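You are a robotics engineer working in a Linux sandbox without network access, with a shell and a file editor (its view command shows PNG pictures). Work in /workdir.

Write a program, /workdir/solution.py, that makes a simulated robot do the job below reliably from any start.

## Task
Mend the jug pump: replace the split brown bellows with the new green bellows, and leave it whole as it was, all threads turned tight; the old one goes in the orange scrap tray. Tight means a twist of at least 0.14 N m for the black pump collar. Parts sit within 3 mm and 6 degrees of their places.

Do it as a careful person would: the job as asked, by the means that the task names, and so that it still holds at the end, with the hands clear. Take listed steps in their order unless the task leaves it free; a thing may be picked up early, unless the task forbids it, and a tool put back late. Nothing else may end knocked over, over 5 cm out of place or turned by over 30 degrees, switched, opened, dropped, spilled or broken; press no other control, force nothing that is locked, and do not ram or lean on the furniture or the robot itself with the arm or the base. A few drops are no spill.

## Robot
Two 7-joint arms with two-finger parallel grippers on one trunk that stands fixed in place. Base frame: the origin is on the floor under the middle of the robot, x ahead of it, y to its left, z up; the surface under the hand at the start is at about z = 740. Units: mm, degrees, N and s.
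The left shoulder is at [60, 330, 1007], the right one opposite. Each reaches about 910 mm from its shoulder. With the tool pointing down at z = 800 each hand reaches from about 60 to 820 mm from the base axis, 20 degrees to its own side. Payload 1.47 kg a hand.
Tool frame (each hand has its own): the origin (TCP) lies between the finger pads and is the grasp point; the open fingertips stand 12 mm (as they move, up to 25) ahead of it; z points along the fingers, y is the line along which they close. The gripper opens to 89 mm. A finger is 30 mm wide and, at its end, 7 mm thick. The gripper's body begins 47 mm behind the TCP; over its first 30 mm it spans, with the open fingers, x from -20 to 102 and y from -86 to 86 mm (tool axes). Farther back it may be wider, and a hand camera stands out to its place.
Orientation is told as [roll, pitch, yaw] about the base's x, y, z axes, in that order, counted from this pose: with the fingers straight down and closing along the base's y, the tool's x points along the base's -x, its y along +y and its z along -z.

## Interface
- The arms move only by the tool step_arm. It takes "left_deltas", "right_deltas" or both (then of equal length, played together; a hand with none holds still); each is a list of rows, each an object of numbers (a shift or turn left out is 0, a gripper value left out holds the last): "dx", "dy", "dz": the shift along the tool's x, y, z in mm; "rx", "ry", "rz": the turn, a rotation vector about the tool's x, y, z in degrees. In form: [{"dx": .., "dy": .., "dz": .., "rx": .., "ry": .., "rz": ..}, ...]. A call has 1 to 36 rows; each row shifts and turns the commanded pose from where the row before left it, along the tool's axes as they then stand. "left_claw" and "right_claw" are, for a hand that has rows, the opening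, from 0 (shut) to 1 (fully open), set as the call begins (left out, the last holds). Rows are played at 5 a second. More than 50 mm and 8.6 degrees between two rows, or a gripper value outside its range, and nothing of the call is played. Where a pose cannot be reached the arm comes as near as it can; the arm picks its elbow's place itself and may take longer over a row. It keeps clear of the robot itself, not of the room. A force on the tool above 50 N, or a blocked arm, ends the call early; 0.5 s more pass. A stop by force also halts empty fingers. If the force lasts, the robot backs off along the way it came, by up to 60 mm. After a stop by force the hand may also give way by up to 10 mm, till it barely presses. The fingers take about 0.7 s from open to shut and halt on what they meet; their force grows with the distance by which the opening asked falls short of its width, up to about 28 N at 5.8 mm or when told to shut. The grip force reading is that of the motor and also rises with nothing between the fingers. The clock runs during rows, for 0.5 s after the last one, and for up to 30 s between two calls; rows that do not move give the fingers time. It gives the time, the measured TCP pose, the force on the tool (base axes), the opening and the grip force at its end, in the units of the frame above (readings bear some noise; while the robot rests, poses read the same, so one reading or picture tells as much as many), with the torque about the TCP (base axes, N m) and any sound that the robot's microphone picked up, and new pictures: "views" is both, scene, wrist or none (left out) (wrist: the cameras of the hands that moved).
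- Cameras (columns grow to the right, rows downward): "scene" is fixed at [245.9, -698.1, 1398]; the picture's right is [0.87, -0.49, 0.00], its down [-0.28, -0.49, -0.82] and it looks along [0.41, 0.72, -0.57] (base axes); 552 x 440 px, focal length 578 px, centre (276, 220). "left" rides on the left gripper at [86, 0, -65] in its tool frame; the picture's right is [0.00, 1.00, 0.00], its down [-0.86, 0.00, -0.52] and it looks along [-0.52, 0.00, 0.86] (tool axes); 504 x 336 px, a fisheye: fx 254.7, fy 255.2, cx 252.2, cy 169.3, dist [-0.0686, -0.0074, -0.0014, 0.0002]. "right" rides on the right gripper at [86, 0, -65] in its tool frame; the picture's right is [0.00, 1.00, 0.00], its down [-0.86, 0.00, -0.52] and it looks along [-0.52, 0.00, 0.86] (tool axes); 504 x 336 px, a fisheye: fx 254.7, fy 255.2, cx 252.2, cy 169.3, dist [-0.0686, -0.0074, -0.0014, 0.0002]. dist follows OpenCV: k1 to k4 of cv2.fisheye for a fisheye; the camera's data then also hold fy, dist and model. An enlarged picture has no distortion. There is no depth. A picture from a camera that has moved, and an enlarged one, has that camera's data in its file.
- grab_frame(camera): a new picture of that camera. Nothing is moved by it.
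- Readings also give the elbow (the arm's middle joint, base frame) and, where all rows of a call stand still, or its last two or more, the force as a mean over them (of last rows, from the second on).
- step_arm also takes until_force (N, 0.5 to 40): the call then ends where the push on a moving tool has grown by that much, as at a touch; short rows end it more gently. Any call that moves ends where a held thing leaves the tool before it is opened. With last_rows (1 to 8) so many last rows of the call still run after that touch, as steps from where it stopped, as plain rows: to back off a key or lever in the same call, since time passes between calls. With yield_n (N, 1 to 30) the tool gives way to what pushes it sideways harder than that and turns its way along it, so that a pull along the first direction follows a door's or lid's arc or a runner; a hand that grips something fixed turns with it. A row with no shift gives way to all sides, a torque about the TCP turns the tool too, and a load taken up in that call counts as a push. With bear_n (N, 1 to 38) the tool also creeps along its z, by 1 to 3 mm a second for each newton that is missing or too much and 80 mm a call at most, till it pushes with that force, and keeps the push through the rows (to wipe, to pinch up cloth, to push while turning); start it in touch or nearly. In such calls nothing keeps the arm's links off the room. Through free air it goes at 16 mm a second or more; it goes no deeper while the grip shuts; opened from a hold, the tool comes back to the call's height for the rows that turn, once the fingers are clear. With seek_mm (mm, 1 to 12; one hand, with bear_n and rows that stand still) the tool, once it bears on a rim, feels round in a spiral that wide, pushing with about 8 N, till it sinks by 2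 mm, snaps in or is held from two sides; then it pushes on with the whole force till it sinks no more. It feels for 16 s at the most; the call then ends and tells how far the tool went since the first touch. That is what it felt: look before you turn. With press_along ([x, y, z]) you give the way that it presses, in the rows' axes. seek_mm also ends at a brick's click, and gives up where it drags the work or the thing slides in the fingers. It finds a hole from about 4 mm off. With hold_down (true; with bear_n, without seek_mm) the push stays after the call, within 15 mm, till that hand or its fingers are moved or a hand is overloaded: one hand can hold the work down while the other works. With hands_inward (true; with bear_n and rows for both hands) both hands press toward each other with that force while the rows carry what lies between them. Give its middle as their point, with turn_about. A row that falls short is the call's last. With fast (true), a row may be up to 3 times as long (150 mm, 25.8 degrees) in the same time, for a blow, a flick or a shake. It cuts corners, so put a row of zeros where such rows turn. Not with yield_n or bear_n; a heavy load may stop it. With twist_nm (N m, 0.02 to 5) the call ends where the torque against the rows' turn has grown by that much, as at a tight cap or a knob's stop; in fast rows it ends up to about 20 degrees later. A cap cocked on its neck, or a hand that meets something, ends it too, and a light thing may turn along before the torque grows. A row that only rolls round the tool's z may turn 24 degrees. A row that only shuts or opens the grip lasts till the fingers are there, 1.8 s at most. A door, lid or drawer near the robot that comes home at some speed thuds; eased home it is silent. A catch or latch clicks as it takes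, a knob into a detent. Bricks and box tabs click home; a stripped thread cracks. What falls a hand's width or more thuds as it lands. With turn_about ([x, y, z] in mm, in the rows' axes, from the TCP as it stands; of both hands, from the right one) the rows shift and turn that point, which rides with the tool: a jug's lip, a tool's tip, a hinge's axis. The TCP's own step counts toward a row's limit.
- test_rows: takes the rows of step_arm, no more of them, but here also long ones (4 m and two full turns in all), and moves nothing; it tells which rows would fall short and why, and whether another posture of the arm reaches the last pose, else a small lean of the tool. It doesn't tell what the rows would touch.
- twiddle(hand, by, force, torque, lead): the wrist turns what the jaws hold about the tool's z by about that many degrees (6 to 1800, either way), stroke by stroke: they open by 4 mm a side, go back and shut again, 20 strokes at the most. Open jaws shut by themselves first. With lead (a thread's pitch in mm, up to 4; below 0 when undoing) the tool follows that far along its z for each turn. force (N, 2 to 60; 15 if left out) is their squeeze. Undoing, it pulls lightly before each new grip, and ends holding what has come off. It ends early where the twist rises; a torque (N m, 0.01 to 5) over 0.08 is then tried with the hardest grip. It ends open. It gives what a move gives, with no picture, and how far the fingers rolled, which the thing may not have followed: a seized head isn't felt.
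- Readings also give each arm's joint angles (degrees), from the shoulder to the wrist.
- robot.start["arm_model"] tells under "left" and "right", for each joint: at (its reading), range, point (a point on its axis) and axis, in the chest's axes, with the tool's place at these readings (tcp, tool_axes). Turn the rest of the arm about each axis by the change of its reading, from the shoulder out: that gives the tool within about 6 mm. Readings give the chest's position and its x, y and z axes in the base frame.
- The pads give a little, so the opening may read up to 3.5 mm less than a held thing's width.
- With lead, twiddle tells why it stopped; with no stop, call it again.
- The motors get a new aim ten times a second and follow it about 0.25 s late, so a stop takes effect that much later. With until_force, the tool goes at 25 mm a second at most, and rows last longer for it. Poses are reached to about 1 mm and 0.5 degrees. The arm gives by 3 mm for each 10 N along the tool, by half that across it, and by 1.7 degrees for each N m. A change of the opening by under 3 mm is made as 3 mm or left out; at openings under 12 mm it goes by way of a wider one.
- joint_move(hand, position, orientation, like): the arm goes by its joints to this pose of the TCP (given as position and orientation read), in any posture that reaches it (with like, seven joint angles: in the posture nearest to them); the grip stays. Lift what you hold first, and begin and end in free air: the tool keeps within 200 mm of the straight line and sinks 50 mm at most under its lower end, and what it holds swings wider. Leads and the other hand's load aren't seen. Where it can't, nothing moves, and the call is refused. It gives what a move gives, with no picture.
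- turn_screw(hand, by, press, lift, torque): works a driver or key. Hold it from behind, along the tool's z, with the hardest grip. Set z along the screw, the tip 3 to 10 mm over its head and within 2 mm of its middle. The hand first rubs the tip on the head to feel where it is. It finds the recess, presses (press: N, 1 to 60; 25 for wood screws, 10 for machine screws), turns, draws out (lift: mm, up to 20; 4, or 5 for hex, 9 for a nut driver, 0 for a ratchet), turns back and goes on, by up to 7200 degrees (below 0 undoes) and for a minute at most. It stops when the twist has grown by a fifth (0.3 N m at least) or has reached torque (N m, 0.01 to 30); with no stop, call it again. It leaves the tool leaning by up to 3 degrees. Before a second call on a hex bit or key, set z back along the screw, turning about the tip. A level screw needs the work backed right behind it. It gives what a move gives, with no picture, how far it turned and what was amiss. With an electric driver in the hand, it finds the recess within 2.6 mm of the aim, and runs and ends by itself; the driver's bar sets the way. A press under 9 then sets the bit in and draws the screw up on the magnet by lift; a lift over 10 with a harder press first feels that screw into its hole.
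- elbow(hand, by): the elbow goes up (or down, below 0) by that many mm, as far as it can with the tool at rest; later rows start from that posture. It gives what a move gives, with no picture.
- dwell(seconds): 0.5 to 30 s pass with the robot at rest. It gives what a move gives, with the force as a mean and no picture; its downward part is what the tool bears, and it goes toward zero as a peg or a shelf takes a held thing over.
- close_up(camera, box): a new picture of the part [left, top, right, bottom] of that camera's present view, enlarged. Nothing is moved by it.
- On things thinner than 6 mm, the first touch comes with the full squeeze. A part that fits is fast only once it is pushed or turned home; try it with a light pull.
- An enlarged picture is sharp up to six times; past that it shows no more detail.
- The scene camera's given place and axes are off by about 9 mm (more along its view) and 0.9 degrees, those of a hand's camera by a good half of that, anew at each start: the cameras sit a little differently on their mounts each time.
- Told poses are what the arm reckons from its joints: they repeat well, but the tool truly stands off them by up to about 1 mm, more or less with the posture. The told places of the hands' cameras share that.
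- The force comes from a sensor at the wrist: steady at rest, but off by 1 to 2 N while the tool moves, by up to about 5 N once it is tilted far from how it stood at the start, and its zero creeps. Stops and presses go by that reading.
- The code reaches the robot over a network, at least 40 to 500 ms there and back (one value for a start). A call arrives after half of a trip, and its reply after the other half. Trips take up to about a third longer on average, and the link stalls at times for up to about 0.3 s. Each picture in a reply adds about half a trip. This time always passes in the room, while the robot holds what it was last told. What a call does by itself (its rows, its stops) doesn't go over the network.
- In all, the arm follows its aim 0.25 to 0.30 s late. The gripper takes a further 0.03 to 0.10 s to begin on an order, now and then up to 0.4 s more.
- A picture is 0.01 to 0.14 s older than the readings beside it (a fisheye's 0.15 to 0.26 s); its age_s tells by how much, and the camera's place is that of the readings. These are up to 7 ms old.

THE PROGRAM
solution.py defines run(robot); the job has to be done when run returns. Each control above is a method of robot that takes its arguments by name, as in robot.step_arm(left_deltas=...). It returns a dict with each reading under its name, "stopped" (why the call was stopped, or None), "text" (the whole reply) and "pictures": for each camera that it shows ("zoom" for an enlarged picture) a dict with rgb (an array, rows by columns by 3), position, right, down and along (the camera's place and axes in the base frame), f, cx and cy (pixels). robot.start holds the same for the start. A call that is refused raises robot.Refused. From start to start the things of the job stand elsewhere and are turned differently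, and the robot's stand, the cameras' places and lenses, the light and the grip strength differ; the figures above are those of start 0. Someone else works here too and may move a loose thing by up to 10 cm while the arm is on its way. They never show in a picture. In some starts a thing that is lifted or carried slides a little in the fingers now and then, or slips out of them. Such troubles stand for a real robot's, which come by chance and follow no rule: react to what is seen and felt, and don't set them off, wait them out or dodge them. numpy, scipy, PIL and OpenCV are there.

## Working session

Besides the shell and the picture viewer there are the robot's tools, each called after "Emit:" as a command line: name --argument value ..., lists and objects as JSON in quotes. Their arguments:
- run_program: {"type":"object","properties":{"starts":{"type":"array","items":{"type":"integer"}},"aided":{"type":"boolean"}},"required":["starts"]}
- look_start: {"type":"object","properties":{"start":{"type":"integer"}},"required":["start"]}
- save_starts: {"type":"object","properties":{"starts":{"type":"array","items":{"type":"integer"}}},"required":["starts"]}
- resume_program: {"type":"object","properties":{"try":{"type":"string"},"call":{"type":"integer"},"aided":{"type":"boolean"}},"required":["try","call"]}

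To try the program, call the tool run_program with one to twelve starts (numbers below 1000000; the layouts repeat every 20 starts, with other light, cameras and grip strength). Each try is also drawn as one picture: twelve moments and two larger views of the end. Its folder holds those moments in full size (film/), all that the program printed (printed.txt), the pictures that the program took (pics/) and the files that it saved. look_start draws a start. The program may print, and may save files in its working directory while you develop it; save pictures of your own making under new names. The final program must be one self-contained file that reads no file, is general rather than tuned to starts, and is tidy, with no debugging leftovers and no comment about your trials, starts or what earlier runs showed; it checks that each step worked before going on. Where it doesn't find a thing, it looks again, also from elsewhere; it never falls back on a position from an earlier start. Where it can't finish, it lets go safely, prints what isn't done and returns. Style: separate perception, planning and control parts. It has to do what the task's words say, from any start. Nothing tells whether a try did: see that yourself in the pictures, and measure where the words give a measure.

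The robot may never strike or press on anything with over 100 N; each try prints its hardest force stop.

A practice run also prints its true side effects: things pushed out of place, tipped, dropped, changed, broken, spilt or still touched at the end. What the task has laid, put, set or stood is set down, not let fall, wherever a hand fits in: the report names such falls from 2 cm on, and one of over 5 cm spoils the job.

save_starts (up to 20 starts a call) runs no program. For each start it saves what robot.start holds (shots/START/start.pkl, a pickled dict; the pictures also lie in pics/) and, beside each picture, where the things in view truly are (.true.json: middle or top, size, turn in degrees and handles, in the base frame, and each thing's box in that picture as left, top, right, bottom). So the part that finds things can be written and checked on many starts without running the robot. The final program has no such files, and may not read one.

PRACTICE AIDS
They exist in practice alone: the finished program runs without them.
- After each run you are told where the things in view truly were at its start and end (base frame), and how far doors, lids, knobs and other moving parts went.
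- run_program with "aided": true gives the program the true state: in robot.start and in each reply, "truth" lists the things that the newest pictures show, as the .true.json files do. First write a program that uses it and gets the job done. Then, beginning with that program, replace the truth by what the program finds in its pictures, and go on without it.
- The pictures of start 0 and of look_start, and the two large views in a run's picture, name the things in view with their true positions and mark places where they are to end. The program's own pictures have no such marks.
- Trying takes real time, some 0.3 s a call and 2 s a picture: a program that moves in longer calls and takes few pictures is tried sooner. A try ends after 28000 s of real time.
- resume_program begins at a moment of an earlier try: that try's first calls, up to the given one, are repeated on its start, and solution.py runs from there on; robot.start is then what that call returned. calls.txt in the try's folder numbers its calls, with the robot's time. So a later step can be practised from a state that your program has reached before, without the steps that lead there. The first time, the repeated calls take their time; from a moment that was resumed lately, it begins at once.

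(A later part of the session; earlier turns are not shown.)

```bash
cd /workdir; cat dev/src/40_control.py
```

```text
# ======================================================================================
# Control
# ======================================================================================

STILL = {"dx": 0.0}
TIGHT = 0.32        # N m: well over the 0.14 asked, so that the collar is at its stop


class Setback(Exception):
    """Something went otherwise than planned, and the step has to be begun anew."""


def row_toward(point, axes, pose):
    values = np.r_[(pose.point - point) @ axes, spin_of(axes.T @ pose.axes)]
    return dict(zip(("dx", "dy", "dz", "rx", "ry", "rz"), map(float, values)))


class Hand:
    """Moves one hand, and keeps track of its aim, its load and its camera."""

    def __init__(self, robot, readings, name):
        self.robot, self.readings, self.name = robot, readings, name
        self.arm = Arm(robot.start, name)
        self.gains = colour_gains(robot.start["pictures"][name]["rgb"])
        self.mount = np.zeros(6)
        self.part = self.held = None        # the load, and where it sits in the tool's axes
        self.hold = None                    # how it holds the pump
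        self.aim = self.pose_near(self.arm.outward(self.point) + self.arm.mirror * self.joints[6])

    def reading(self, what):
        return np.array(self.readings[f"{self.name}_{what}"], float)

    point = property(lambda self: self.reading("position"))
    joints = property(lambda self: self.reading("joint angles"))
    width = property(lambda self: float(self.reading("grip_width")))
    lift = property(lambda self: float(self.reading("wrist_force")[2]))
    twist = property(lambda self: float(self.reading("torque")[2]))

    @property
    def axes(self):
        return Rotation.from_euler("xyz", self.reading("orientation"), degrees=True).as_matrix() @ TOOL_DOWN

    @property
    def pose(self):
        return self.pose_near(self.aim.side)

    def pose_near(self, side):
        x, y, z = self.axes.T
        return Pose(self.point, side + wrap(bearing(y) + 90 - side), float(np.degrees(np.arctan2(x[2], -z[2]))))

    def bulk_at(self, pose):
        balls = hand_balls(pose.point, pose.axes, self.width)
        return np.vstack([balls, self.held.carried(pose).balls(self.part)]) if self.part else balls

    def play(self, rows, **options):
        """Plays rows, and tells whether they were stopped early."""
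        self.readings.update(self.robot.step_arm(**{f"{self.name}_deltas": rows}, **options))
        return bool(self.readings["stopped"])

    def check_load(self):
        if self.part and self.width < self.part.width - 8:
            part, self.part = self.part, None
            raise Setback(f"the {part.name} slipped out of the fingers")

    def go(self, goal, step=40.0, turn=8.0, **guards):
        """Goes straight to a pose, and tells whether a guard ended the move before it."""
        start = self.aim
        line = np.r_[goal.point - start.point, goal.side - start.side, goal.lean - start.lean]
        count = int(np.ceil(max(np.linalg.norm(line[:3]) / step, np.abs(line[3:]).sum() / turn) - 0.01))
        way = [start.toward(goal, share) for share in np.linspace(0, 1, count + 1)]
        for first in range(0, count, 36):
            stretch = way[first:first + 37]
            stopped = self.play([row_toward(a.point, a.axes, b) for a, b in zip(stretch, stretch[1:])], **guards)
            self.aim = stretch[-1]
            if stopped:
                now = self.pose_near((stretch[0].side + stretch[-1].side) / 2)
                gone = np.r_[now.point - start.point, now.side - start.side, now.lean - start.lean]
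                self.aim = now if "twist_nm" in guards else start.toward(goal, gone @ line / (line @ line))
            self.check_load()
            if stopped and guards:
                return True
            if stopped or np.linalg.norm(self.point - self.aim.point) > 15:
                self.aim = self.pose
                raise Setback(f"the {self.name} hand didn't get through")
        return False

    def trim(self, **options):
        """Takes up what the free hand stands off its aim, and lets it come to rest."""
        self.play([row_toward(self.point, self.axes, self.aim), STILL], **options)
        self.check_load()

    def open_to(self, width):
        self.play([STILL] * 2, **{f"{self.name}_claw": min(width / FULL_OPENING, 1.0)})

    def shut(self):
        self.play([STILL] * 3, **{f"{self.name}_claw": 0.0})

    def swing(self, postures, goal):
        """Goes by the joints, from posture to posture; the last one stands for the goal."""
        for count, joints in enumerate(postures, 1):
            point, axes = (goal.point, goal.axes) if count == len(postures) else self.arm.forward(joints)[:2]
            with warnings.catch_warnings():
                warnings.simplefilter("ignore")
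                angles = Rotation.from_matrix(axes @ TOOL_DOWN).as_euler("xyz", degrees=True)
            self.readings.update(self.robot.joint_move(
                hand=self.name, position=point.tolist(), orientation=angles.tolist(), like=joints.tolist()))
        self.aim = goal


class Cell:
    """The robot at its table: gets its hands about, looks, and keeps the layout up to date."""

    def __init__(self, robot):
        self.robot, self.readings = robot, dict(robot.start)
        self.hands = {name: Hand(robot, self.readings, name) for name in ("left", "right")}
        self.layout = Layout(fitted={part: part.seat for part in (OLD, HEAD, COLLAR)})
        self.seen = set()       # what the last picture showed
        self.studied = None     # where the pump stood when its spout was last made out
        self.planner = Planner({name: hand.arm for name, hand in self.hands.items()}, self.layout)

    def other(self, hand):
        return self.hands[self.planner.other(hand.name)]

    def free_hands(self):
        return [hand for hand in self.hands.values() if not hand.hold]

    def others(self, hand):
        """The bulk of the other arm, as it will stand while this hand works."""
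        other = self.other(hand)
        return other.arm.bulk(other.joints, other.width) if other.hold else self.planner.resting_balls(other.name)

    # ---- getting about ----

    def travel(self, hand, goal):
        if not self.other(hand).hold:
            self.rest(self.other(hand))
        self.follow(hand, goal)

    def follow(self, hand, goal):
        for pose in self.planner.route(hand.aim, goal, hand.bulk_at, self.others(hand)):
            hand.go(pose, step=30 if hand.part else 45)

    def rest(self, hand):
        if np.linalg.norm(hand.aim.point - hand.arm.rest.point) > 1:
            self.follow(hand, hand.arm.rest)

    # ---- looking ----

    def view(self, hand):
        other = self.other(hand)
        blockers = [finger_balls(hand.point, hand.axes, hand.width) + (0, 0, 0, 3),
                    *other.arm.balls(other.joints, other.width)]
        if hand.part:
            blockers.append(hand.held.carried(hand.pose).balls(hand.part))
        return View(self.readings["pictures"][hand.name], hand.axes, hand.mount, hand.gains, np.vstack(blockers))

    def look(self, hand):
        """Takes a picture, and takes note of the load and of the things that it shows."""
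        hand.trim(views="wrist")
        view = self.view(hand)
        if hand.part:
            hand.held = find_held(view, hand.part, hand.pose, hand.held)
        self.take_note(view)
        return view

    def take_note(self, view):
        layout = self.layout
        tray, foot, self.seen = find_tray(view, layout.board), find_pump(view, layout), {"board"}
        if tray:
            layout.tray = tray
            self.seen.add("tray")
        if foot is not None:
            layout.pump = Flat(foot, layout.pump.facing if layout.pump else 0.0)
            self.seen.add("pump")
        for part in layout.loose if layout.pump else ():
            placed = follow_part(view, part, layout)
            if placed:
                layout.loose[part] = placed
                self.seen.add(part)

    def search(self, thing, *views):
        """Looks for the pump, the tray or a part: in these views, then from one place after another."""
        layout = self.layout
        for view in itertools.chain(views, self.lookouts()):
            self.take_note(view)
            if not isinstance(thing, Part):
                if thing in self.seen:
                    return
            else:
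                placed = find_part(view, thing, layout)
                if placed:
                    layout.loose[thing] = placed
                    return
                if "pump" in self.seen and find_fitted(view, thing, layout):
                    layout.loose.pop(thing, None)
                    layout.fitted[thing] = thing.seat
                    return
        raise Unfinished(f"the {getattr(thing, 'name', thing)} isn't to be seen")

    def lookouts(self):
        """Goes from one high place over the table to the next, and gives the view from each."""
        for turn in (130, -60, 40):
            for hand in self.free_hands():
                middle = self.layout.board.foot if self.layout.board else np.array([450.0, 0, 0])
                point = hand.arm.within_reach(at_height(middle + (-60, 100 * hand.arm.mirror, 0), 1060))
                self.travel(hand, Pose(point, hand.arm.outward(point) - hand.arm.mirror * turn))
                hand.trim(views="wrist")
                yield self.view(hand)

    def survey(self):
        views = [self.view(hand) for hand in self.hands.values()]
        for hand in self.hands.values():
            hand.swing([hand.arm.posture(hand.arm.rest)], hand.arm.rest)
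        layout, lookouts = self.layout, self.lookouts()
        while True:
            layout.board = layout.board or find_board(views)
            for view in views if layout.board else ():
                self.take_note(view)
                placed = layout.pump and NEW not in layout.loose and find_part(view, NEW, layout)
                if placed:
                    layout.loose[NEW] = placed
            if layout.pump and layout.tray and layout.loose:
                return
            views = views[-1:] + [next(lookouts, None)]
            if views[-1] is None:
                raise Unfinished("the pump, the tray or the new bellows isn't to be seen")

    def study_pump(self, hand):
        """Looks at the pump from all round, which also tells how the hand's camera is mounted."""
        layout = self.layout
        for _ in range(3):
            views = []
            for turn, height in ((-125, 110), (-40, 45), (45, 110), (130, 45)):
                point = hand.arm.within_reach(at_height(layout.pump.foot, layout.pump_top + height))
                self.travel(hand, Pose(point, hand.arm.outward(point) + turn))
                views.append(self.look(hand))
            fit = fit_pump(views, layout.pump.foot, layout.fitted, (16, 8, 4, 2, 1.5), calibrate=True)
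            facing, clearness = find_spout(views, fit.placed.foot, layout.fitted)
            if fit.support > 0.6 and clearness > 1:
                hand.mount = fit.mount
                self.take_note(views[-1])
                layout.pump, self.studied = Flat(fit.placed.foot, facing), fit.placed.foot
                return
        raise Unfinished("the pump can't be made out")


class Porter:
    """Takes parts up and sets them down."""

    def __init__(self, cell):
        self.cell, self.layout, self.planner = cell, cell.layout, cell.planner

    def target(self, hand, part, place, near):
        """Where a part's foot is to go; on the board, to a free spot at or near a point."""
        if place == "pump":
            return self.layout.pump.foot + UP * (part.seat + (THREAD_LENGTH if part is COLLAR else 0))
        if place == "tray":
            return self.layout.tray.foot + UP * TRAY_FLOOR
        return self.planner.free_spot(hand.name, part, hand.held, self.cell.others(hand), near)

    def whereabouts(self, part):
        return self.layout.loose.get(part) or Placed(self.layout.seat(part))

    def choose_grasp(self, part, place):
        """The hand that has the most room both to take a part and to set it down, and its pose."""
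        placed, options = self.whereabouts(part), []
        ignore = (part, self.layout.place_of(part))
        for hand in self.cell.free_hands():
            others = self.cell.others(hand)
            score, pose = self.planner.grasp(hand.name, part, placed, others, ignore)
            if pose and place != "board" and pose.lean == 0:
                foot = self.target(hand, part, place, placed.foot)
                score = min(score, self.planner.release(hand.name, part, placed.within(pose), foot, others, (part, place))[0])
            options.append((score - apart(hand.point, placed.foot) / 60, score, hand, pose))
        _, score, hand, pose = max(options, key=lambda option: option[0])
        if score < -3:
            raise Unfinished(f"no hand has room to take the {part.name}")
        return hand, pose

    def examine(self, part):
        """Looks at a lying part from near, where its outline tells which end is which."""
        cell, placed = self.cell, self.layout.loose[part]
        options = [(*self.planner.across(hand.name, part, placed, cell.others(hand)), hand) for hand in cell.free_hands()]
        score, pose, hand = max(options, key=lambda option: option[0] - apart(option[2].point, placed.foot) / 60)
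        if score > 0:
            cell.travel(hand, pose)
            cell.search(part, cell.look(hand))

    def take(self, part, place):
        cell, layout = self.cell, self.layout
        for _ in range(5):
            if not self.whereabouts(part).stands:
                self.examine(part)
            expected = self.whereabouts(part)
            hand, pose = self.choose_grasp(part, place)
            cell.travel(hand, pose.shifted(UP * (HOVER + 35)))
            view = cell.look(hand)
            thing = "pump" if part in layout.fitted else part
            if thing not in cell.seen:
                cell.search(thing, view)
                continue
            placed = thing == "pump" and find_fitted(view, part, layout) or self.whereabouts(part)
            if apart(placed.foot, expected.foot) < 12 and placed.axis @ expected.axis > 0.97:
                break
        else:
            raise Setback(f"the {part.name} wasn't found in its place")
        turned = 0.0 if placed.stands else wrap(bearing(placed.axis) - bearing(expected.axis))
        self.close_in(hand, part, Pose(grip_point(part, placed), pose.side + turned, pose.lean), placed.top(part))
        self.grip(hand, part)
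        self.lift(hand, part, placed)

    def close_in(self, hand, part, pose, top):
        """Lowers the open fingers round a part, from just over the top of what stands there."""
        hand.open_to(part.width + FINGER_PLAY)
        hand.go(pose.raised_to(top + fingertip_lead(hand.width) + 8))
        hand.trim()
        if hand.go(pose, step=5, until_force=5):
            raise Setback(f"the fingers met something beside the {part.name}")

    def grip(self, hand, part):
        hand.shut()
        if abs(hand.width - part.width) > 4:
            raise Setback(f"the fingers didn't get hold of the {part.name}")

    def lift(self, hand, part, placed):
        """Lifts a gripped part clear of where it was."""
        layout = self.layout
        hand.part, hand.held = part, placed.within(hand.pose)
        hand.held.foot[1] = 0.0
        layout.loose.pop(part, None)
        rim = layout.pump_top if layout.fitted.pop(part, None) else placed.foot[2]
        if hand.go(hand.aim.shifted(UP * (rim - placed.foot[2] + HOVER)), step=5, until_force=15):
            raise Setback(f"the {part.name} sticks")

    def put(self, hand, place):
        """Sets the load down; where it sits askew in the fingers, only on the board."""
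        cell, layout, part = self.cell, self.layout, hand.part
        foot = hand.point
        for _ in range(5):
            if abs(upright(hand.held, foot, 0).lean) > 12:
                place = "board"
            foot = self.target(hand, part, place, foot)
            rim = {"pump": layout.pump_top, "tray": BOARD_Z + TRAY_SIZE[2], "board": BOARD_Z}[place]
            score, pose = self.planner.release(hand.name, part, hand.held, foot, cell.others(hand), (place,), hand.aim.side)
            if score < -8:
                raise Setback(f"there is no room to bring the {part.name} to the {place}")
            aside = heading(pose.side) * (-40 if place == "pump" else 0)
            cell.travel(hand, pose.shifted(aside + UP * (rim - foot[2] + HOVER)))
            cell.look(hand)
            found = place in cell.seen
            if not found:
                cell.search(place)
            expected, foot = foot, self.target(hand, part, place, foot)
            if found and apart(foot, expected) < 10 and abs(upright(hand.held, foot, 0).lean - pose.lean) < 6:
                break
        else:
            raise Setback(f"the {place} wasn't found in its place")
        pose = upright(hand.held, foot, pose.side)
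        hand.go(pose.shifted(UP * (rim - foot[2] + HOVER)))
        hand.go(pose.shifted(UP * (rim - foot[2] + 8)))
        hand.trim()
        touched = hand.go(pose.shifted(UP * -8), step=3, until_force=3)
        if not touched or hand.point[2] > pose.point[2] + 5:
            raise Setback(f"the {part.name} didn't come to rest at the {place}")
        hand.part = None
        if place == "pump":
            layout.fitted[part] = foot[2] - BOARD_Z
        else:
            layout.loose[part] = Placed(foot)
        self.let_go(hand, part, layout.pump_top if place == "pump" else foot[2] + part.height)
        cell.look(hand)

    def let_go(self, hand, part, top):
        hand.open_to(part.width + FINGER_PLAY)
        hand.go(hand.aim.raised_to(top + HOVER + 35), step=20)
        hand.open_to(FULL_OPENING)


class Fitter:
    """Holds the pump with one hand, and turns its collar with the other."""

    def __init__(self, cell, porter):
        self.cell, self.porter, self.layout, self.planner = cell, porter, cell.layout, cell.planner
        self.collar_pose = None

    @property
    def holder(self):
        return next((hand for hand in self.cell.hands.values() if hand.hold), None)

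    def hold_pump(self):
        cell, layout, planner = self.cell, self.layout, self.planner
        if apart(layout.pump.foot, cell.studied) > 12:
            cell.study_pump(min(cell.hands.values(), key=lambda hand: apart(hand.arm.shoulder, layout.pump.foot)))
        holds = planner.holds()
        if not holds:
            raise Unfinished("no hand has room to hold the pump")
        hold, planned = holds[0], layout.pump.foot
        hand = cell.hands[hold.holder]
        for each in cell.hands.values():
            cell.rest(each)
        hand.swing(planner.swing(hand.name, hold.high), planner.hold_pose(hold.side, HOLD_STANDOFF, HOLD_ENTRY))
        hand.hold = hold
        for height in (HOLD_LOOKOUT, HOLD_HEIGHT):
            if hand.go(planner.hold_pose(hold.side, HOLD_STANDOFF, height), step=25):
                break
            cell.look(hand)
            low = planner.hold_pose(hold.side, HOLD_STANDOFF)
            if "pump" not in cell.seen or apart(layout.pump.foot, planned) > 10 or planner.room(hand.bulk_at(low), ("pump",)) < 0:
                raise Setback("the way to the pump isn't as planned")
        hand.go(planner.hold_pose(hold.side), step=10)
        hand.trim()
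        hand.shut()
        if abs(hand.width - BODY_WIDTH) > 4:
            raise Setback("the fingers didn't get hold of the pump")

    def release_pump(self):
        hand, planner = self.holder, self.planner
        if hand:
            self.cell.rest(self.cell.other(hand))
            hand.open_to(FULL_OPENING)
            if hand.point[2] < BOARD_Z + HOLD_HEIGHT + 5:
                hand.go(hand.aim.shifted(heading(hand.aim.side) * (HOLD_SETBACK - HOLD_STANDOFF)), step=15)
            hand.go(hand.aim.raised_to(BOARD_Z + HOLD_ENTRY), step=30)
            postures = planner.swing(hand.name, hand.joints)[-2::-1]
            hand.swing([*postures, hand.arm.posture(hand.arm.rest)], hand.arm.rest)
            hand.hold = None

    def reach_collar(self, turn):
        """Brings the free hand's fingers round the collar, so far turned from the holder's side."""
        cell, layout = self.cell, self.layout
        if not self.holder:
            self.hold_pump()
        hand = cell.other(self.holder)
        side = hand.arm.wound(Pose(layout.pump.foot, self.holder.hold.side)).side + turn
        cell.travel(hand, Pose(at_height(layout.pump.foot, layout.pump_top + HOVER + 20), side))
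        cell.look(hand)
        if "pump" not in cell.seen:
            raise Setback("the pump isn't seen in the holding hand")
        self.collar_pose = Pose(layout.seat(COLLAR) + UP * COLLAR.grip, side)
        self.porter.close_in(hand, COLLAR, self.collar_pose, layout.pump_top)
        return hand

    def regrip(self, hand, side):
        """Lets go of the collar, turns back to a side, and takes it again at its new height."""
        hand.open_to(COLLAR.width + 14)
        hand.go(self.collar_pose._replace(side=side).raised_to(self.layout.seat(COLLAR)[2] + COLLAR.grip), turn=20)
        hand.trim()
        self.porter.grip(hand, COLLAR)

    def turn(self, hand, side, strain, **options):
        """Turns the collar to a side, following its thread with a strain (mm, upward) on it."""
        start = hand.aim.side
        z = self.layout.seat(COLLAR)[2] + COLLAR.grip + (side - start) * THREAD_PITCH / 360
        stopped = hand.go(hand.aim._replace(side=side).raised_to(z + strain), **options)
        self.layout.fitted[COLLAR] += (hand.aim.side - start) * THREAD_PITCH / 360
        return stopped

    def unscrew(self):
        """Undoes the collar, with a light pull after each stroke, and lifts it off."""
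        hand = self.reach_collar(-STROKE / 2)
        first = hand.aim.side
        self.porter.grip(hand, COLLAR)
        for stroke in range(16):
            jammed = self.turn(hand, first + STROKE, 0.6, twist_nm=0.35 if stroke else 0.7)
            if self.comes_off(hand, 9 if jammed else 4):
                self.porter.lift(hand, COLLAR, Placed(hand.point - UP * COLLAR.grip))
                return
            self.regrip(hand, first)
        raise Unfinished("the collar doesn't come off")

    def comes_off(self, hand, pull):
        """Whether the collar follows the hand upward with less than this pull (N)."""
        start, slack = hand.aim, hand.lift
        for rise in np.arange(2, 11, 2):
            hand.go(start.shifted(UP * rise))
            if slack - hand.lift > pull:
                hand.go(start)
                return False
        return True

    def screw_tight(self):
        """Runs the collar down by strokes, and by single degrees once it bears."""
        hand = self.reach_collar(STROKE / 2)
        first, last = hand.aim.side, hand.aim.side - STROKE
        self.porter.grip(hand, COLLAR)
        careful = 0
        while hand.twist < TIGHT:
            if self.layout.fitted[COLLAR] < COLLAR.seat - 4:
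                raise Unfinished("the collar's thread doesn't catch")
            if hand.aim.side < last + 1:
                self.regrip(hand, first)
            elif careful:
                self.turn(hand, hand.aim.side - 1, -0.4)
                careful = 5 if hand.twist > 0.1 else careful - 1
            elif self.turn(hand, last, -0.4, turn=5, twist_nm=0.14) or hand.twist > 0.1:
                careful = 5
        self.layout.fitted[COLLAR] = COLLAR.seat
        self.porter.let_go(hand, COLLAR, self.layout.pump_top)


class Job:
    """The steps of the repair, each tried again where it meets a setback."""

    ATTEMPTS = 6

    def __init__(self, robot):
        self.cell = Cell(robot)
        self.layout = self.cell.layout
        self.porter = Porter(self.cell)
        self.fitter = Fitter(self.cell, self.porter)

    def steps(self):
        return [("find the things", self.find_things),
                ("take the collar off", lambda: self.bring(COLLAR, "board")),
                ("take the head off", lambda: self.bring(HEAD, "board")),
                ("put the old bellows in the tray", lambda: self.bring(OLD, "tray")),
                ("fit the new bellows", lambda: self.bring(NEW, "pump")),
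                ("fit the head", lambda: self.bring(HEAD, "pump")),
                ("put the collar on", lambda: self.bring(COLLAR, "pump")),
                ("screw the collar tight", self.fitter.screw_tight)]

    def find_things(self):
        self.cell.survey()
        for hand in self.cell.hands.values():
            self.cell.study_pump(hand)

    def bring(self, part, place):
        for _ in range(8):
            hand = next((hand for hand in self.cell.hands.values() if hand.part), None)
            if hand:
                self.porter.put(hand, place)
            elif self.layout.place_of(part) == place:
                return
            elif self.layout.place_of(part) is None:
                self.cell.search(part)
            elif part is COLLAR and part in self.layout.fitted:
                self.fitter.unscrew()
            else:
                self.porter.take(part, place)
        raise Setback(f"the {part.name} isn't at the {place} yet")

    def get_clear(self):
        """Raises the working hands, with their loads, and lets go of the pump."""
        for hand in self.cell.free_hands():
            if not hand.part:
                hand.open_to(hand.width + FINGER_PLAY)
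            hand.go(hand.aim.raised_to(max(hand.aim.point[2], min(hand.aim.point[2] + 100, 1000))), step=20)
            if not hand.part:
                hand.open_to(FULL_OPENING)
        self.fitter.release_pump()

    def attempt(self, step):
        for _ in range(self.ATTEMPTS):
            try:
                step()
                self.fitter.release_pump()
                return
            except Setback as setback:
                print(f"Setback: {setback}.")
                self.get_clear()
        raise Unfinished("there were too many setbacks")

    def do(self):
        steps = self.steps()
        for count, (_, step) in enumerate(steps):
            try:
                self.attempt(step)
            except Unfinished as reason:
                print(f"Stopped, as {reason}. Not done: {'; '.join(name for name, _ in steps[count:])}.")
                self.get_clear()
                break
        else:
            print("The pump is mended.")
        for hand in self.cell.hands.values():
            self.cell.rest(hand)


def run(robot):
    Job(robot).do()
```

```bash
cd /workdir; cat dev/src/20_perception.py
```

```text
# ======================================================================================
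# Perception
# ======================================================================================

COLOURS = {     # ranges of hue, saturation and value, once the colour cast is taken out
    "blue": ((203, 240), (0.40, 1.0), (0.08, 9.0)),
    "green": ((95, 152), (0.25, 1.0), (0.10, 9.0)),
    "teal": ((157, 195), (0.20, 0.7), (0.15, 9.0)),
    "orange": ((8, 28), (0.52, 1.0), (0.25, 9.0)),
    "brown": ((28, 50), (0.33, 0.8), (0.12, 9.0)),
    "black": ((0, 360), (0.0, 0.24), (0.0, 0.45)),
    "white": ((0, 360), (0.0, 0.19), (0.36, 9.0)),
}
BODY_PROFILE = ((0, 34), (35, 34), (47, 28), (102, 27.7), (102.01, 24.3), (BODY_HEIGHT, 24.3))


def colour_mask(rgb, colour):
    hsv = cv2.cvtColor(np.ascontiguousarray(rgb, np.float32), cv2.COLOR_RGB2HSV)
    hsv[..., 1] *= np.minimum(hsv[..., 2] / 0.2, 1.0)     # in the dark, saturation is mostly noise
    inside = np.ones(hsv.shape[:2], bool)
    for channel, (low, high) in enumerate(COLOURS[colour]):
        inside &= (hsv[..., channel] >= low) & (hsv[..., channel] <= high)
    return inside


def colour_gains(rgb):
    """Gains that make the greys of a picture neutral and equally bright in any light."""
    pixels = rgb.reshape(-1, 3).astype(float)
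    top = pixels.max(axis=1)
    grey = pixels[(top > 70) & (top < 250) & (top - pixels.min(axis=1) < 0.25 * top)]
    return 0.62 / np.median(grey, axis=0) if len(grey) > 500 else np.full(3, 1 / 255)


class View:
    """A hand camera's picture.

    The mount (a shift and a turn in tool axes) corrects the camera's told pose; the
    blockers are balls that stand for whatever may be in the way.
    """

    def __init__(self, picture, tool_axes, mount, gains, blockers):
        self.picture, self.tool_axes, self.mount, self.blockers = picture, tool_axes, mount, blockers
        self.focal = np.array([picture["f"], picture["fy"]])
        self.centre = np.array([picture["cx"], picture["cy"]])
        self.dist = picture["dist"]
        self.told_axes = np.column_stack([picture["right"], picture["down"], picture["along"]])
        self.rgb = cv2.GaussianBlur((picture["rgb"] * gains).astype(np.float32), (0, 0), 0.7)
        self.size = np.array(self.rgb.shape[1::-1])

    def blocked_by(self, balls):
        view = copy.copy(self)
        view.blockers = np.vstack([self.blockers, balls])
        return view

    def frame(self, mount=None):
        mount = self.mount if mount is None else mount
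        return (self.picture["position"] + self.tool_axes @ mount[:3],
                spin(self.tool_axes @ mount[3:]) @ self.told_axes)

    @property
    def position(self):
        return self.frame()[0]

    def bend(self, angle):
        return angle * np.polyval([*self.dist[::-1], 1.0], angle ** 2)

    def project(self, points, mount=None):
        position, axes = self.frame(mount)
        local = (np.atleast_2d(points) - position) @ axes
        angle = np.arctan2(np.linalg.norm(local[:, :2], axis=1), local[:, 2])
        return self.centre + self.focal * unit(local[:, :2]) * self.bend(np.minimum(angle, 1.5))[:, None]

    def on_level(self, pixels, z):
        """The points at a height that these pixels show."""
        flat = (np.atleast_2d(pixels) - self.centre) / self.focal
        angles = np.linspace(0, 1.5, 300)
        angle = np.interp(np.linalg.norm(flat, axis=1), self.bend(angles), angles)
        position, axes = self.frame()
        rays = np.c_[unit(flat) * np.sin(angle)[:, None], np.cos(angle)] @ axes.T
        return position + rays * ((z - position[2]) / np.minimum(rays[:, 2], -0.05))[:, None]

    def scale(self, point):
        """Pixels to a mm at a point."""
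        return self.focal[0] / np.linalg.norm(point - self.position)

    def shows(self, points):
        """Whether the points are in the picture, with no blocker before them."""
        pixels, eye = self.project(points), self.position
        inside = np.all((pixels > 5) & (pixels < self.size - 6), axis=1)
        inside &= np.linalg.norm(pixels - self.centre, axis=1) < 0.96 * self.centre[0]
        lines, centres = np.atleast_2d(points) - eye, self.blockers[:, :3] - eye
        along = np.clip(unit(lines) @ centres.T, 0, np.linalg.norm(lines, axis=1)[:, None])
        gaps = np.linalg.norm(unit(lines)[:, None] * along[..., None] - centres, axis=2)
        return inside & np.all(gaps > self.blockers[:, 3], axis=1)

    def sample(self, pixels):
        pixels = pixels.astype(np.float32)
        return cv2.remap(self.rgb, pixels[..., 0], pixels[..., 1], cv2.INTER_LINEAR,
                         borderMode=cv2.BORDER_REPLICATE)

    def blobs(self, colour, least=25):
        """The outlines of the patches of a colour, the largest first."""
        mask = cv2.morphologyEx(colour_mask(self.rgb, colour).astype(np.uint8), cv2.MORPH_OPEN, np.ones((2, 2)))
        outlines = cv2.findContours(mask, cv2.RETR_EXTERNAL, cv2.CHAIN_APPROX_NONE)[0]
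        outlines = sorted((o for o in outlines if cv2.contourArea(o) >= least), key=cv2.contourArea)
        return [outline[:, 0].astype(np.float32) for outline in outlines[::-1]]


class Solid(NamedTuple):
    """A solid of revolution round the z axis; with no colour it only hides others."""
    profile: np.ndarray
    colour: str = None

    def rim(self, eye):
        """Points of its outline as seen from the eye, with the outline's tangents and normals."""
        profile = np.vstack([(self.profile[0, 0], 0), self.profile, (self.profile[-1, 0], 0)])
        edges = np.diff(profile, axis=0)
        normals = unit(np.c_[-edges[:, 1], edges[:, 0]])     # as (along the axis, outward)
        around = np.linspace(0, 2 * np.pi, 72, endpoint=False)
        radial = np.c_[np.cos(around), np.sin(around), np.zeros(len(around))]
        found = []
        for (height, radius), before, after in zip(self.profile, normals, normals[1:]):
            points = radial * radius + UP * height
            sides = [radial * normal[1] + UP * normal[0] for normal in (before, after)]
            faces = [np.sum(side * (eye - points), axis=1) > 0 for side in sides]
            found.append(np.c_[points, np.cross(UP, radial), sides[0] + sides[1]][faces[0] != faces[1]])
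        for (height, radius), edge, normal in zip(profile, edges, normals):
            cos = (radius - normal[0] / max(normal[1], 1e-6) * (eye[2] - height)) / max(np.hypot(*eye[:2]), 1e-6)
            if abs(cos) < 1 and edge[0] > 3:
                for sign in (-1, 1):
                    out = heading(bearing(eye) + sign * np.degrees(np.arccos(cos)))
                    run, outward = UP * edge[0] + out * edge[1], out * normal[1] + UP * normal[0]
                    found.append([np.r_[out * radius + UP * height + run * share, unit(run), outward]
                                  for share in np.arange(1.25, edge[0], 2.5) / edge[0]])
        return np.vstack(found)

    def crossed(self, points, eye, reach):
        """Whether the lines of sight to the points pass through it, within a reach about them."""
        line = points[:, None] + unit(eye - points)[:, None] * np.arange(*reach, 1.5)[:, None]
        radius = np.interp(line[..., 2], *self.profile.T, left=0, right=0)
        return np.any(np.hypot(line[..., 0], line[..., 1]) < radius - 0.3, axis=1)


def solid_of(part, lift=0.0, seen=True):
    return Solid(np.array(part.profile, float) + (lift, 0), part.colour if seen else None)


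def pump_solids(fitted, seen):
    """The pump with the parts that are fitted; `seen` tells whose outlines count."""
    body = Solid(np.array(BODY_PROFILE, float), "white" if "body" in seen else None)
    return [body] + [solid_of(part, seat, part in seen) for part, seat in fitted.items()]


def axes_along(axis):
    across = unit(np.cross(axis, (1.0, 0, 0) if abs(axis[0]) < 0.8 else (0, 1.0, 0)))
    return np.column_stack([across, np.cross(axis, across), axis])


def find_edges(view, solids, foot, axes, reach, hidden=None):
    """Matches the solids' outline with the picture's colour edges, within a reach in mm.

    Gives the outline's points (in the solids' axes), their normals in the picture, the
    edges' pixels, and how many points were looked for.
    """
    eye = (view.position - foot) @ axes
    matches, tried = [np.zeros((0, 7))], 0
    for solid in (solid for solid in solids if solid.colour):
        rim = solid.rim(eye)
        for other in solids:
            behind = -120 if other.colour == solid.colour else 0
            rim = rim[~other.crossed(rim[:, :3], eye, (behind, 150))]
        points = rim[:, :3] @ axes.T + foot
        keep = view.shows(points) & (True if hidden is None else ~hidden(points))
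        rim, points = rim[keep], points[keep]
        if not len(rim):
            continue
        pixels = view.project(points)
        normals = unit(view.project(points + rim[:, 3:6] @ axes.T) - pixels)[:, ::-1] * (1, -1)
        outward = view.project(points + rim[:, 6:] @ axes.T) - pixels
        normals *= np.sign(np.sum(normals * outward, axis=1))[:, None]
        offset, found = edge_offsets(view, solid.colour, pixels, normals, reach * view.scale(points.mean(axis=0)))
        matches.append(np.c_[rim[:, :3], normals, pixels + normals * offset[:, None]][found])
        tried += len(rim)
    matches = np.vstack(matches)
    return matches[:, :3], matches[:, 3:5], matches[:, 5:], tried


def edge_offsets(view, colour, pixels, normals, reach):
    """How far along each normal the colour ends, and whether it does within the reach."""
    reach = max(reach, 2.0)
    steps = np.arange(-np.ceil(reach) - 7, np.ceil(reach) + 7.1, 0.5)
    strips = view.sample(pixels[:, None] + normals[:, None] * steps[:, None])
    inside = colour_mask(strips, colour).astype(np.float32)
    contrast = cv2.filter2D(inside, -1, np.array([[1.0] * 5 + [0] + [-1.0] * 5]) / 5)
    merit = np.where((contrast > 0.7) & (np.abs(steps) <= reach + 1), contrast - np.abs(steps) / (4 * reach), -9)
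    rough = merit.argmax(axis=1)
    slope = np.linalg.norm(np.gradient(strips, axis=1), axis=2)
    slope = np.where(np.abs(steps - steps[rough][:, None]) <= 3, slope, 0)
    weight = np.maximum(slope - 0.6 * slope.max(axis=1, keepdims=True), 1e-9 * slope)
    offset = weight @ steps / np.maximum(weight.sum(axis=1), 1e-12)
    return offset, (merit.max(axis=1) > -9) & (slope.max(axis=1) > 0.008)


class Fit(NamedTuple):
    placed: Placed
    support: float      # the share of the outline that lies on a matching edge
    mount: np.ndarray


MOUNT_SLACK = np.array([4.0, 4.0, 4.0, 0.5, 0.5, 0.5])
STANDING, LYING = (50, 50, 0.05, 0.02, 0.02, 0.02), (50, 50, 2, 3, 3, 50)


def fit_outline(views, solids, guess, slack=STANDING, reaches=(12, 6, 3, 1.5), slack_axes=np.eye(3),
                hidden=None, calibrate=False):
    """Moves solids from a guess till their outline lies on the edges in the views.

    The slack tells how far they may be expected to shift and turn. With `calibrate`,
    the camera's mount is found as well.
    """
    start = axes_along(guess.axis)
    middle = UP * np.vstack([solid.profile for solid in solids if solid.colour])[:, 0].mean()
    slack = np.r_[slack, MOUNT_SLACK] if calibrate else np.array(slack, float)
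    state = np.r_[np.zeros(6), views[0].mount] if calibrate else np.zeros(6)

    def unpack(values):
        axes = spin(slack_axes @ values[3:6]) @ start
        foot = guess.foot + slack_axes @ values[:3] + (start - axes) @ middle
        return foot, axes, values[6:] if calibrate else views[0].mount

    def misses(values):
        foot, axes, mount = unpack(values)
        return np.concatenate([
            np.sum((view.project(points @ axes.T + foot, mount) - edges) * normals, axis=1) / view.scale(foot + axes @ middle)
            for view, (points, normals, edges, _) in zip(views, matches)])

    def residuals(values, spread):
        miss = misses(values) / spread
        return np.r_[np.sign(miss) * np.sqrt(np.log1p(miss ** 2)) * spread / 0.6, values / slack]

    for reach in reaches:
        foot, axes, mount = unpack(state)
        for view in views:
            view.mount = mount
        matches = [find_edges(view, solids, foot, axes, reach, hidden) for view in views]
        if sum(len(match[0]) for match in matches) < 12:
            return Fit(guess, 0.0, mount)
        state = least_squares(residuals, state, x_scale=slack, max_nfev=15, args=(reach / 4,)).x
    foot, axes, mount = unpack(state)
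    close = max(0.7, 0.9 / min(view.scale(foot) for view in views))
    support = np.sum(np.abs(misses(state)) < close) / max(sum(match[3] for match in matches), 40)
    return Fit(Placed(foot, axes[:, 2]), float(support), mount)


def flat_from(points, size, z):
    """The rectangle of a known size round these points, facing ahead; None if they don't fit."""
    middle, sides, angle = cv2.minAreaRect(points[:, :2].astype(np.float32))
    if np.any(np.abs(np.sort(sides) - size[:2]) > 0.22 * size[:2]):
        return None
    facing = angle if sides[0] < sides[1] else angle + 90
    return Flat(at_height(middle, z), (facing + 90) % 180 - 90)


def find_board(views):
    points = [view.on_level(outline, BOARD_Z) for view in views for outline in view.blobs("teal", 600)]
    for chosen in [points] + [[one] for one in points] if points else []:
        board = flat_from(np.vstack(chosen), BOARD_SIZE, TABLE_Z)
        if board:
            return board
    return None


def in_work_area(board, point):
    x, y, _ = board.local(point)
    return -BOARD_SIZE[0] / 2 - 120 < x < BOARD_SIZE[0] / 2 + 50 and abs(y) < BOARD_SIZE[1] / 2 + 150


def find_tray(view, board):
    for outline in view.blobs("orange", 300):
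        tray = flat_from(view.on_level(outline, BOARD_Z + TRAY_SIZE[2] - 4), TRAY_SIZE, BOARD_Z)
        if tray and in_work_area(board, tray.foot):
            return tray
    return None


def blob_places(view, colour, height, area, layout):
    """Where patches of a colour and of about this area lie, at a height over the ground."""
    for outline in view.blobs(colour)[:8]:
        hull = cv2.convexHull(view.on_level(outline, BOARD_Z + height)[:, :2].astype(np.float32))
        moments = cv2.moments(hull)
        if 0.35 * area < moments["m00"] < 3.5 * area:
            point = np.array([moments["m10"], moments["m01"], 0.0]) / moments["m00"]
            if in_work_area(layout.board, point):
                spread = np.arctan2(2 * moments["mu11"], moments["mu20"] - moments["mu02"]) / 2
                yield at_height(point, layout.ground(point)), np.degrees(spread)


def fit_pump(views, foot, fitted, reaches=(12, 6, 3, 1.5), calibrate=False):
    """Of the fitted parts, only those that the collar centres count toward the fit."""
    solids = pump_solids(fitted, ("body", COLLAR, HEAD) if COLLAR in fitted else ("body",))
    return fit_outline(views, solids, Placed(at_height(foot, BOARD_Z)), reaches=reaches, calibrate=calibrate)


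def find_pump(view, layout):
    """The pump's foot: near its last place, else anywhere in the view; or None."""
    if layout.pump:
        fit = fit_pump([view], layout.pump.foot, layout.fitted)
        if fit.support > 0.5:
            return fit.placed.foot
    top = max(layout.fitted, key=lambda part: part.seat + part.height, default=None)
    marks = [("white", 60, 7000)] + ([(top.colour, top.seat + top.height - 14, 1700)] if top else [])
    fits = [fit_pump([view], point, layout.fitted, (24, 12, 6, 3, 1.5))
            for mark in marks for point, _ in blob_places(view, *mark, layout)]
    placed = best_of(fits, 0.4)
    return placed and placed.foot


def find_fitted(view, part, layout):
    """A part that sits on the pump, or None if it isn't seen there."""
    solids = pump_solids({part: part.seat, **layout.fitted}, (part,))
    fit = fit_outline([view], solids, Placed(layout.pump.foot), (3, 3, 0.1, 0.02, 0.02, 0.02), (6, 3, 1.5))
    if fit.support < 0.45 or apart(fit.placed.foot, layout.pump.foot) > 6:
        return None
    return Placed(at_height(fit.placed.foot, layout.seat(part)[2]))


def find_spout(views, foot, fitted):
    """The way that the spout points, and how clearly it is seen."""
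    ways = np.arange(0.0, 360.0, 2.0)
    line = np.array([(40, 0, 70), (48, 0, 72), (56, 0, 74), (64, 0, 76), (72, 0, 77)], float)
    nozzle = np.array([(SPOUT_REACH, 0, 55)], float)
    turns = spin(ways[:, None] * UP)
    total = np.zeros(len(ways))
    for view in views:
        def share(points, colour):
            points = np.einsum("wij,pj->wpi", turns, points).reshape(-1, 3)
            pixels = view.project(points + foot)
            seen = view.shows(points + foot)
            for solid in pump_solids(fitted, ()):
                seen &= ~solid.crossed(points, view.position - foot, (0, 200))
            match = colour_mask(view.sample(pixels[None]), colour)[0]
            return (match & seen).reshape(len(ways), -1).mean(axis=1)
        beside = np.minimum(share(line + (0, 13, 0), "white"), share(line - (0, 13, 0), "white"))
        total += share(line, "white") - beside + share(nozzle, "blue")
    total = sum(np.roll(total, shift) for shift in range(-3, 4)) / 7
    return wrap(ways[total.argmax()]), float(total.max())


def fit_loose(view, part, middle, axis, layout):
    """Fits a part that rests on the ground about at a point, standing or lying as the axis says."""
    stands = abs(axis[2]) > 0.5
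    axis = UP * np.sign(axis[2]) if stands else heading(bearing(axis))
    middle = at_height(middle, layout.ground(middle) + (part.height / 2 if stands else part.radius))
    guess = Placed(middle - axis * part.height / 2, axis)
    return fit_outline([view], [solid_of(part)], guess, STANDING if stands else LYING)


def part_blobs(view, part, layout, height):
    return blob_places(view, part.colour, height, 2 * part.radius * max(part.height, 40), layout)


def best_of(fits, least):
    best = max(fits, key=lambda fit: fit.support, default=None)
    return best.placed if best and best.support > least else None


def follow_part(view, part, layout):
    """A loose part that stands or lies as before, in its place or elsewhere; or None."""
    view, last = view.blocked_by(layout.pump_balls()), layout.loose[part]
    height = last.middle(part)[2] - layout.ground(last.middle(part))
    elsewhere = (fit_loose(view, part, point, last.axis, layout) for point, _ in part_blobs(view, part, layout, height))
    return best_of([fit_loose(view, part, last.middle(part), last.axis, layout)], 0.5) or best_of(elsewhere, 0.55)


def find_part(view, part, layout):
    """A loose part anywhere in a view, whichever way it stands or lies; or None."""
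    view = view.blocked_by(layout.pump_balls())
    fits = [fit_loose(view, part, point, UP, layout) for point, _ in part_blobs(view, part, layout, part.height / 2)]
    if not best_of(fits, 0.8):
        for point, spread in part_blobs(view, part, layout, part.radius):
            lying = (fit_loose(view, part, point, heading(way), layout) for way in spread + np.arange(0, 360, 45))
            fits += [fit._replace(support=fit.support - 0.1) for fit in lying]
    return best_of(fits, 0.45)


def find_held(view, part, pose, believed):
    """A part between the fingers, which let it slide and rock only along their faces.

    It is taken to sit as believed, unless its outline clearly says otherwise.
    """
    def by_fingers(points):
        local, eye = (points - pose.point) @ pose.axes, (view.position - pose.point) @ pose.axes
        on_pad = eye + (local - eye) * (part.width / 2 / np.maximum(np.abs(local[:, 1:2]), 1e-6))
        return (on_pad[:, 0] > -24) & (on_pad[:, 2] < fingertip_lead(part.width) + 4)

    view = copy.copy(view)
    view.blockers = view.blockers[:0]
    kept, free = (fit_outline([view], [solid_of(part)], believed.carried(pose), slack, reaches, pose.axes, by_fingers)
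                  for slack, reaches in (((0.1, 1, 0.1, 0.02, 0.1, 0.02), (3, 1.5)),
                                         ((6, 1, 6, 0.02, 6, 0.02), (12, 8, 5, 3, 1.5))))
    return free.placed.within(pose) if free.support > max(kept.support + 0.2, 0.3) else believed
```

```bash
cd /workdir; cat dev/off.py dev/tplan.py; ls runs | tail -20; ls runs/017_start1 | head -20; nproc
```

```text
import pickle,json,time,sys,glob
exec(''.join(open(f'/workdir/dev/src/{n}.py').read() for n in ('00_head','20_perception','30_planning')))
np.set_printoptions(precision=1,suppress=True,linewidth=170)
PARTS={p.name:p for p in (COLLAR,HEAD,OLD,NEW)}
def load(run,n,mount=None):
    d=pickle.load(open(glob.glob(f'/workdir/runs/{run}*/v%03d.pkl'%n)[0],'rb'))
    v=View(d['picture'],d['axes'],d['mount'] if mount is None else mount,d['gains'],d['blockers'])
    L=Layout(d['board'] and Flat(*d['board']),d['tray'] and Flat(*d['tray']),d['pump'] and Flat(*d['pump']),{PARTS[k]:s for k,s in d['fitted'].items()},{PARTS[k]:Placed(*s) for k,s in d['loose'].items()})
    return v,L,d
def draw(view,solids,placed,mag=4,half=None,reach=3,hidden=None):
    im=np.ascontiguousarray(np.clip(view.rgb*255*1.2,0,255).astype('u1')[...,::-1])
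    im=cv2.resize(im,None,fx=mag,fy=mag,interpolation=cv2.INTER_CUBIC)
    ax=axes_along(placed.axis); pts,nor,edges,tried=find_edges(view,solids,placed.foot,ax,reach,hidden)
    f=lambda p: tuple(int(round((v+.5)*mag-.5)) for v in np.clip(p,-9,999))
    allp=[]
    for s in solids:
        if s.colour:
            P=view.project(s.rim((view.position-placed.foot)@ax)[:,:3]@ax.T+placed.foot); allp.append(P)
            for p in P: cv2.circle(im,f(p),0,(255,0,255),-1)
    for p in view.project(pts@ax.T+placed.foot) if len(pts) else []: cv2.circle(im,f(p),1,(0,0,255),-1)
    for p in edges: cv2.circle(im,f(p),1,(0,255,255),-1)
    P=np.vstack(allp); c=(P.min(0)+P.max(0))/2*mag; h=int((half or (P.max(0)-P.min(0)).max()/2+12)*mag)
    im=cv2.copyMakeBorder(im,h,h,h,h,cv2.BORDER_CONSTANT); x,y=np.clip(c,0,np.array(im.shape[1::-1])-2*h).astype(int)
    return im[y:y+2*h,x:x+2*h]
def sheet(ims,name,ncol=3,size=520):
    ims=[cv2.resize(i,(size,size),interpolation=cv2.INTER_AREA) for i in ims]
    while len(ims)%ncol: ims.append(np.zeros_like(ims[0]))
    cv2.imwrite(f'/workdir/pics/{name}.png',np.vstack([np.hstack(ims[i:i+ncol]) for i in range(0,len(ims),ncol)]))
import pickle,json,time,sys
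exec(open('src/00_head.py').read()+open('src/30_planning.py').read())
np.set_printoptions(precision=0,suppress=True,linewidth=170)
def lay(s):
    T={}
    for c in ['scene','left','right']:
        for t in json.load(open(f'../shots/{s}/pics/000_{c}.true.json'))['things']:
            if 'centre' in t: T[t['name']]=t
    L=Layout(fitted={p:p.seat for p in (OLD,HEAD,COLLAR)}); b=T['teal drying board']; L.board=Flat(at_height(b['centre'],740),b['yaw']+90)
    t=T.get('orange scrap tray',dict(centre=[520,-150],yaw=-90)); L.tray=Flat(at_height(t['centre'],748),t['yaw'])
    L.pump=Flat(at_height(T['blue pump head']['centre'],748),T['white pump body']['yaw']+90)
    L.loose[NEW]=Placed(at_height(T['new green bellows']['centre'],748)); return L
def plan(s):
    st=pickle.load(open(f'../shots/{s}/start.pkl','rb')); L=lay(s)
    return Planner({n:Arm(st,n) for n in ('left','right')},L),L
if __name__=='__main__':
  for s in range(20):
    P,L=plan(s); t=time.time(); H=P.holds()
    if not H: print(s,'NONE'); continue
    h=H[0]; A=P.arms[h.holder]; q=h.high
    for z in (260,190,120,64): q=A.inverse(P.hold_pose(h.side,35,z),q) if q is not None else None
    if q is not None: q=A.inverse(P.hold_pose(h.side),q)
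    if q is None: print(s,'re-IK fails',h); continue
    oth=A.bulk(q,56); w=P.other(h.holder)
    held=Placed(np.array([0,0,23.5]),-UP); sp=P.free_spot(w,COLLAR,held,oth,L.pump.foot); room=P.release(w,COLLAR,held,sp,oth,())[0]
    print(s,len(H),h.holder,round(h.side),round(L.pump.facing),q,round(P.arm_room(h.holder,q,89,P.resting_balls(w),('pump',))),round(A.slack(q)),L.pump.foot[:2],sp[:2],round(room),
      [round(max(-99,P.grasp(n,NEW,L.loose[NEW],P.resting_balls(P.other(n)),(NEW,))[0])) for n in P.arms],round(time.time()-t,1))
011_start2
012_start0
012_start2
012_start4
013_start2
014_start2
015_start2
016_start2
017_start0
017_start1
017_start10
017_start11
017_start12
017_start3
017_start4
017_start5
017_start6
017_start7
017_start8
017_start9
calls.txt
film
film.png
log.txt
pics
printed.txt
solution.py
v001.pkl
v002.pkl
v003.pkl
v004.pkl
v005.pkl
v006.pkl
v007.pkl
v008.pkl
v009.pkl
v010.pkl
v011.pkl
v012.pkl
v013.pkl
2
```

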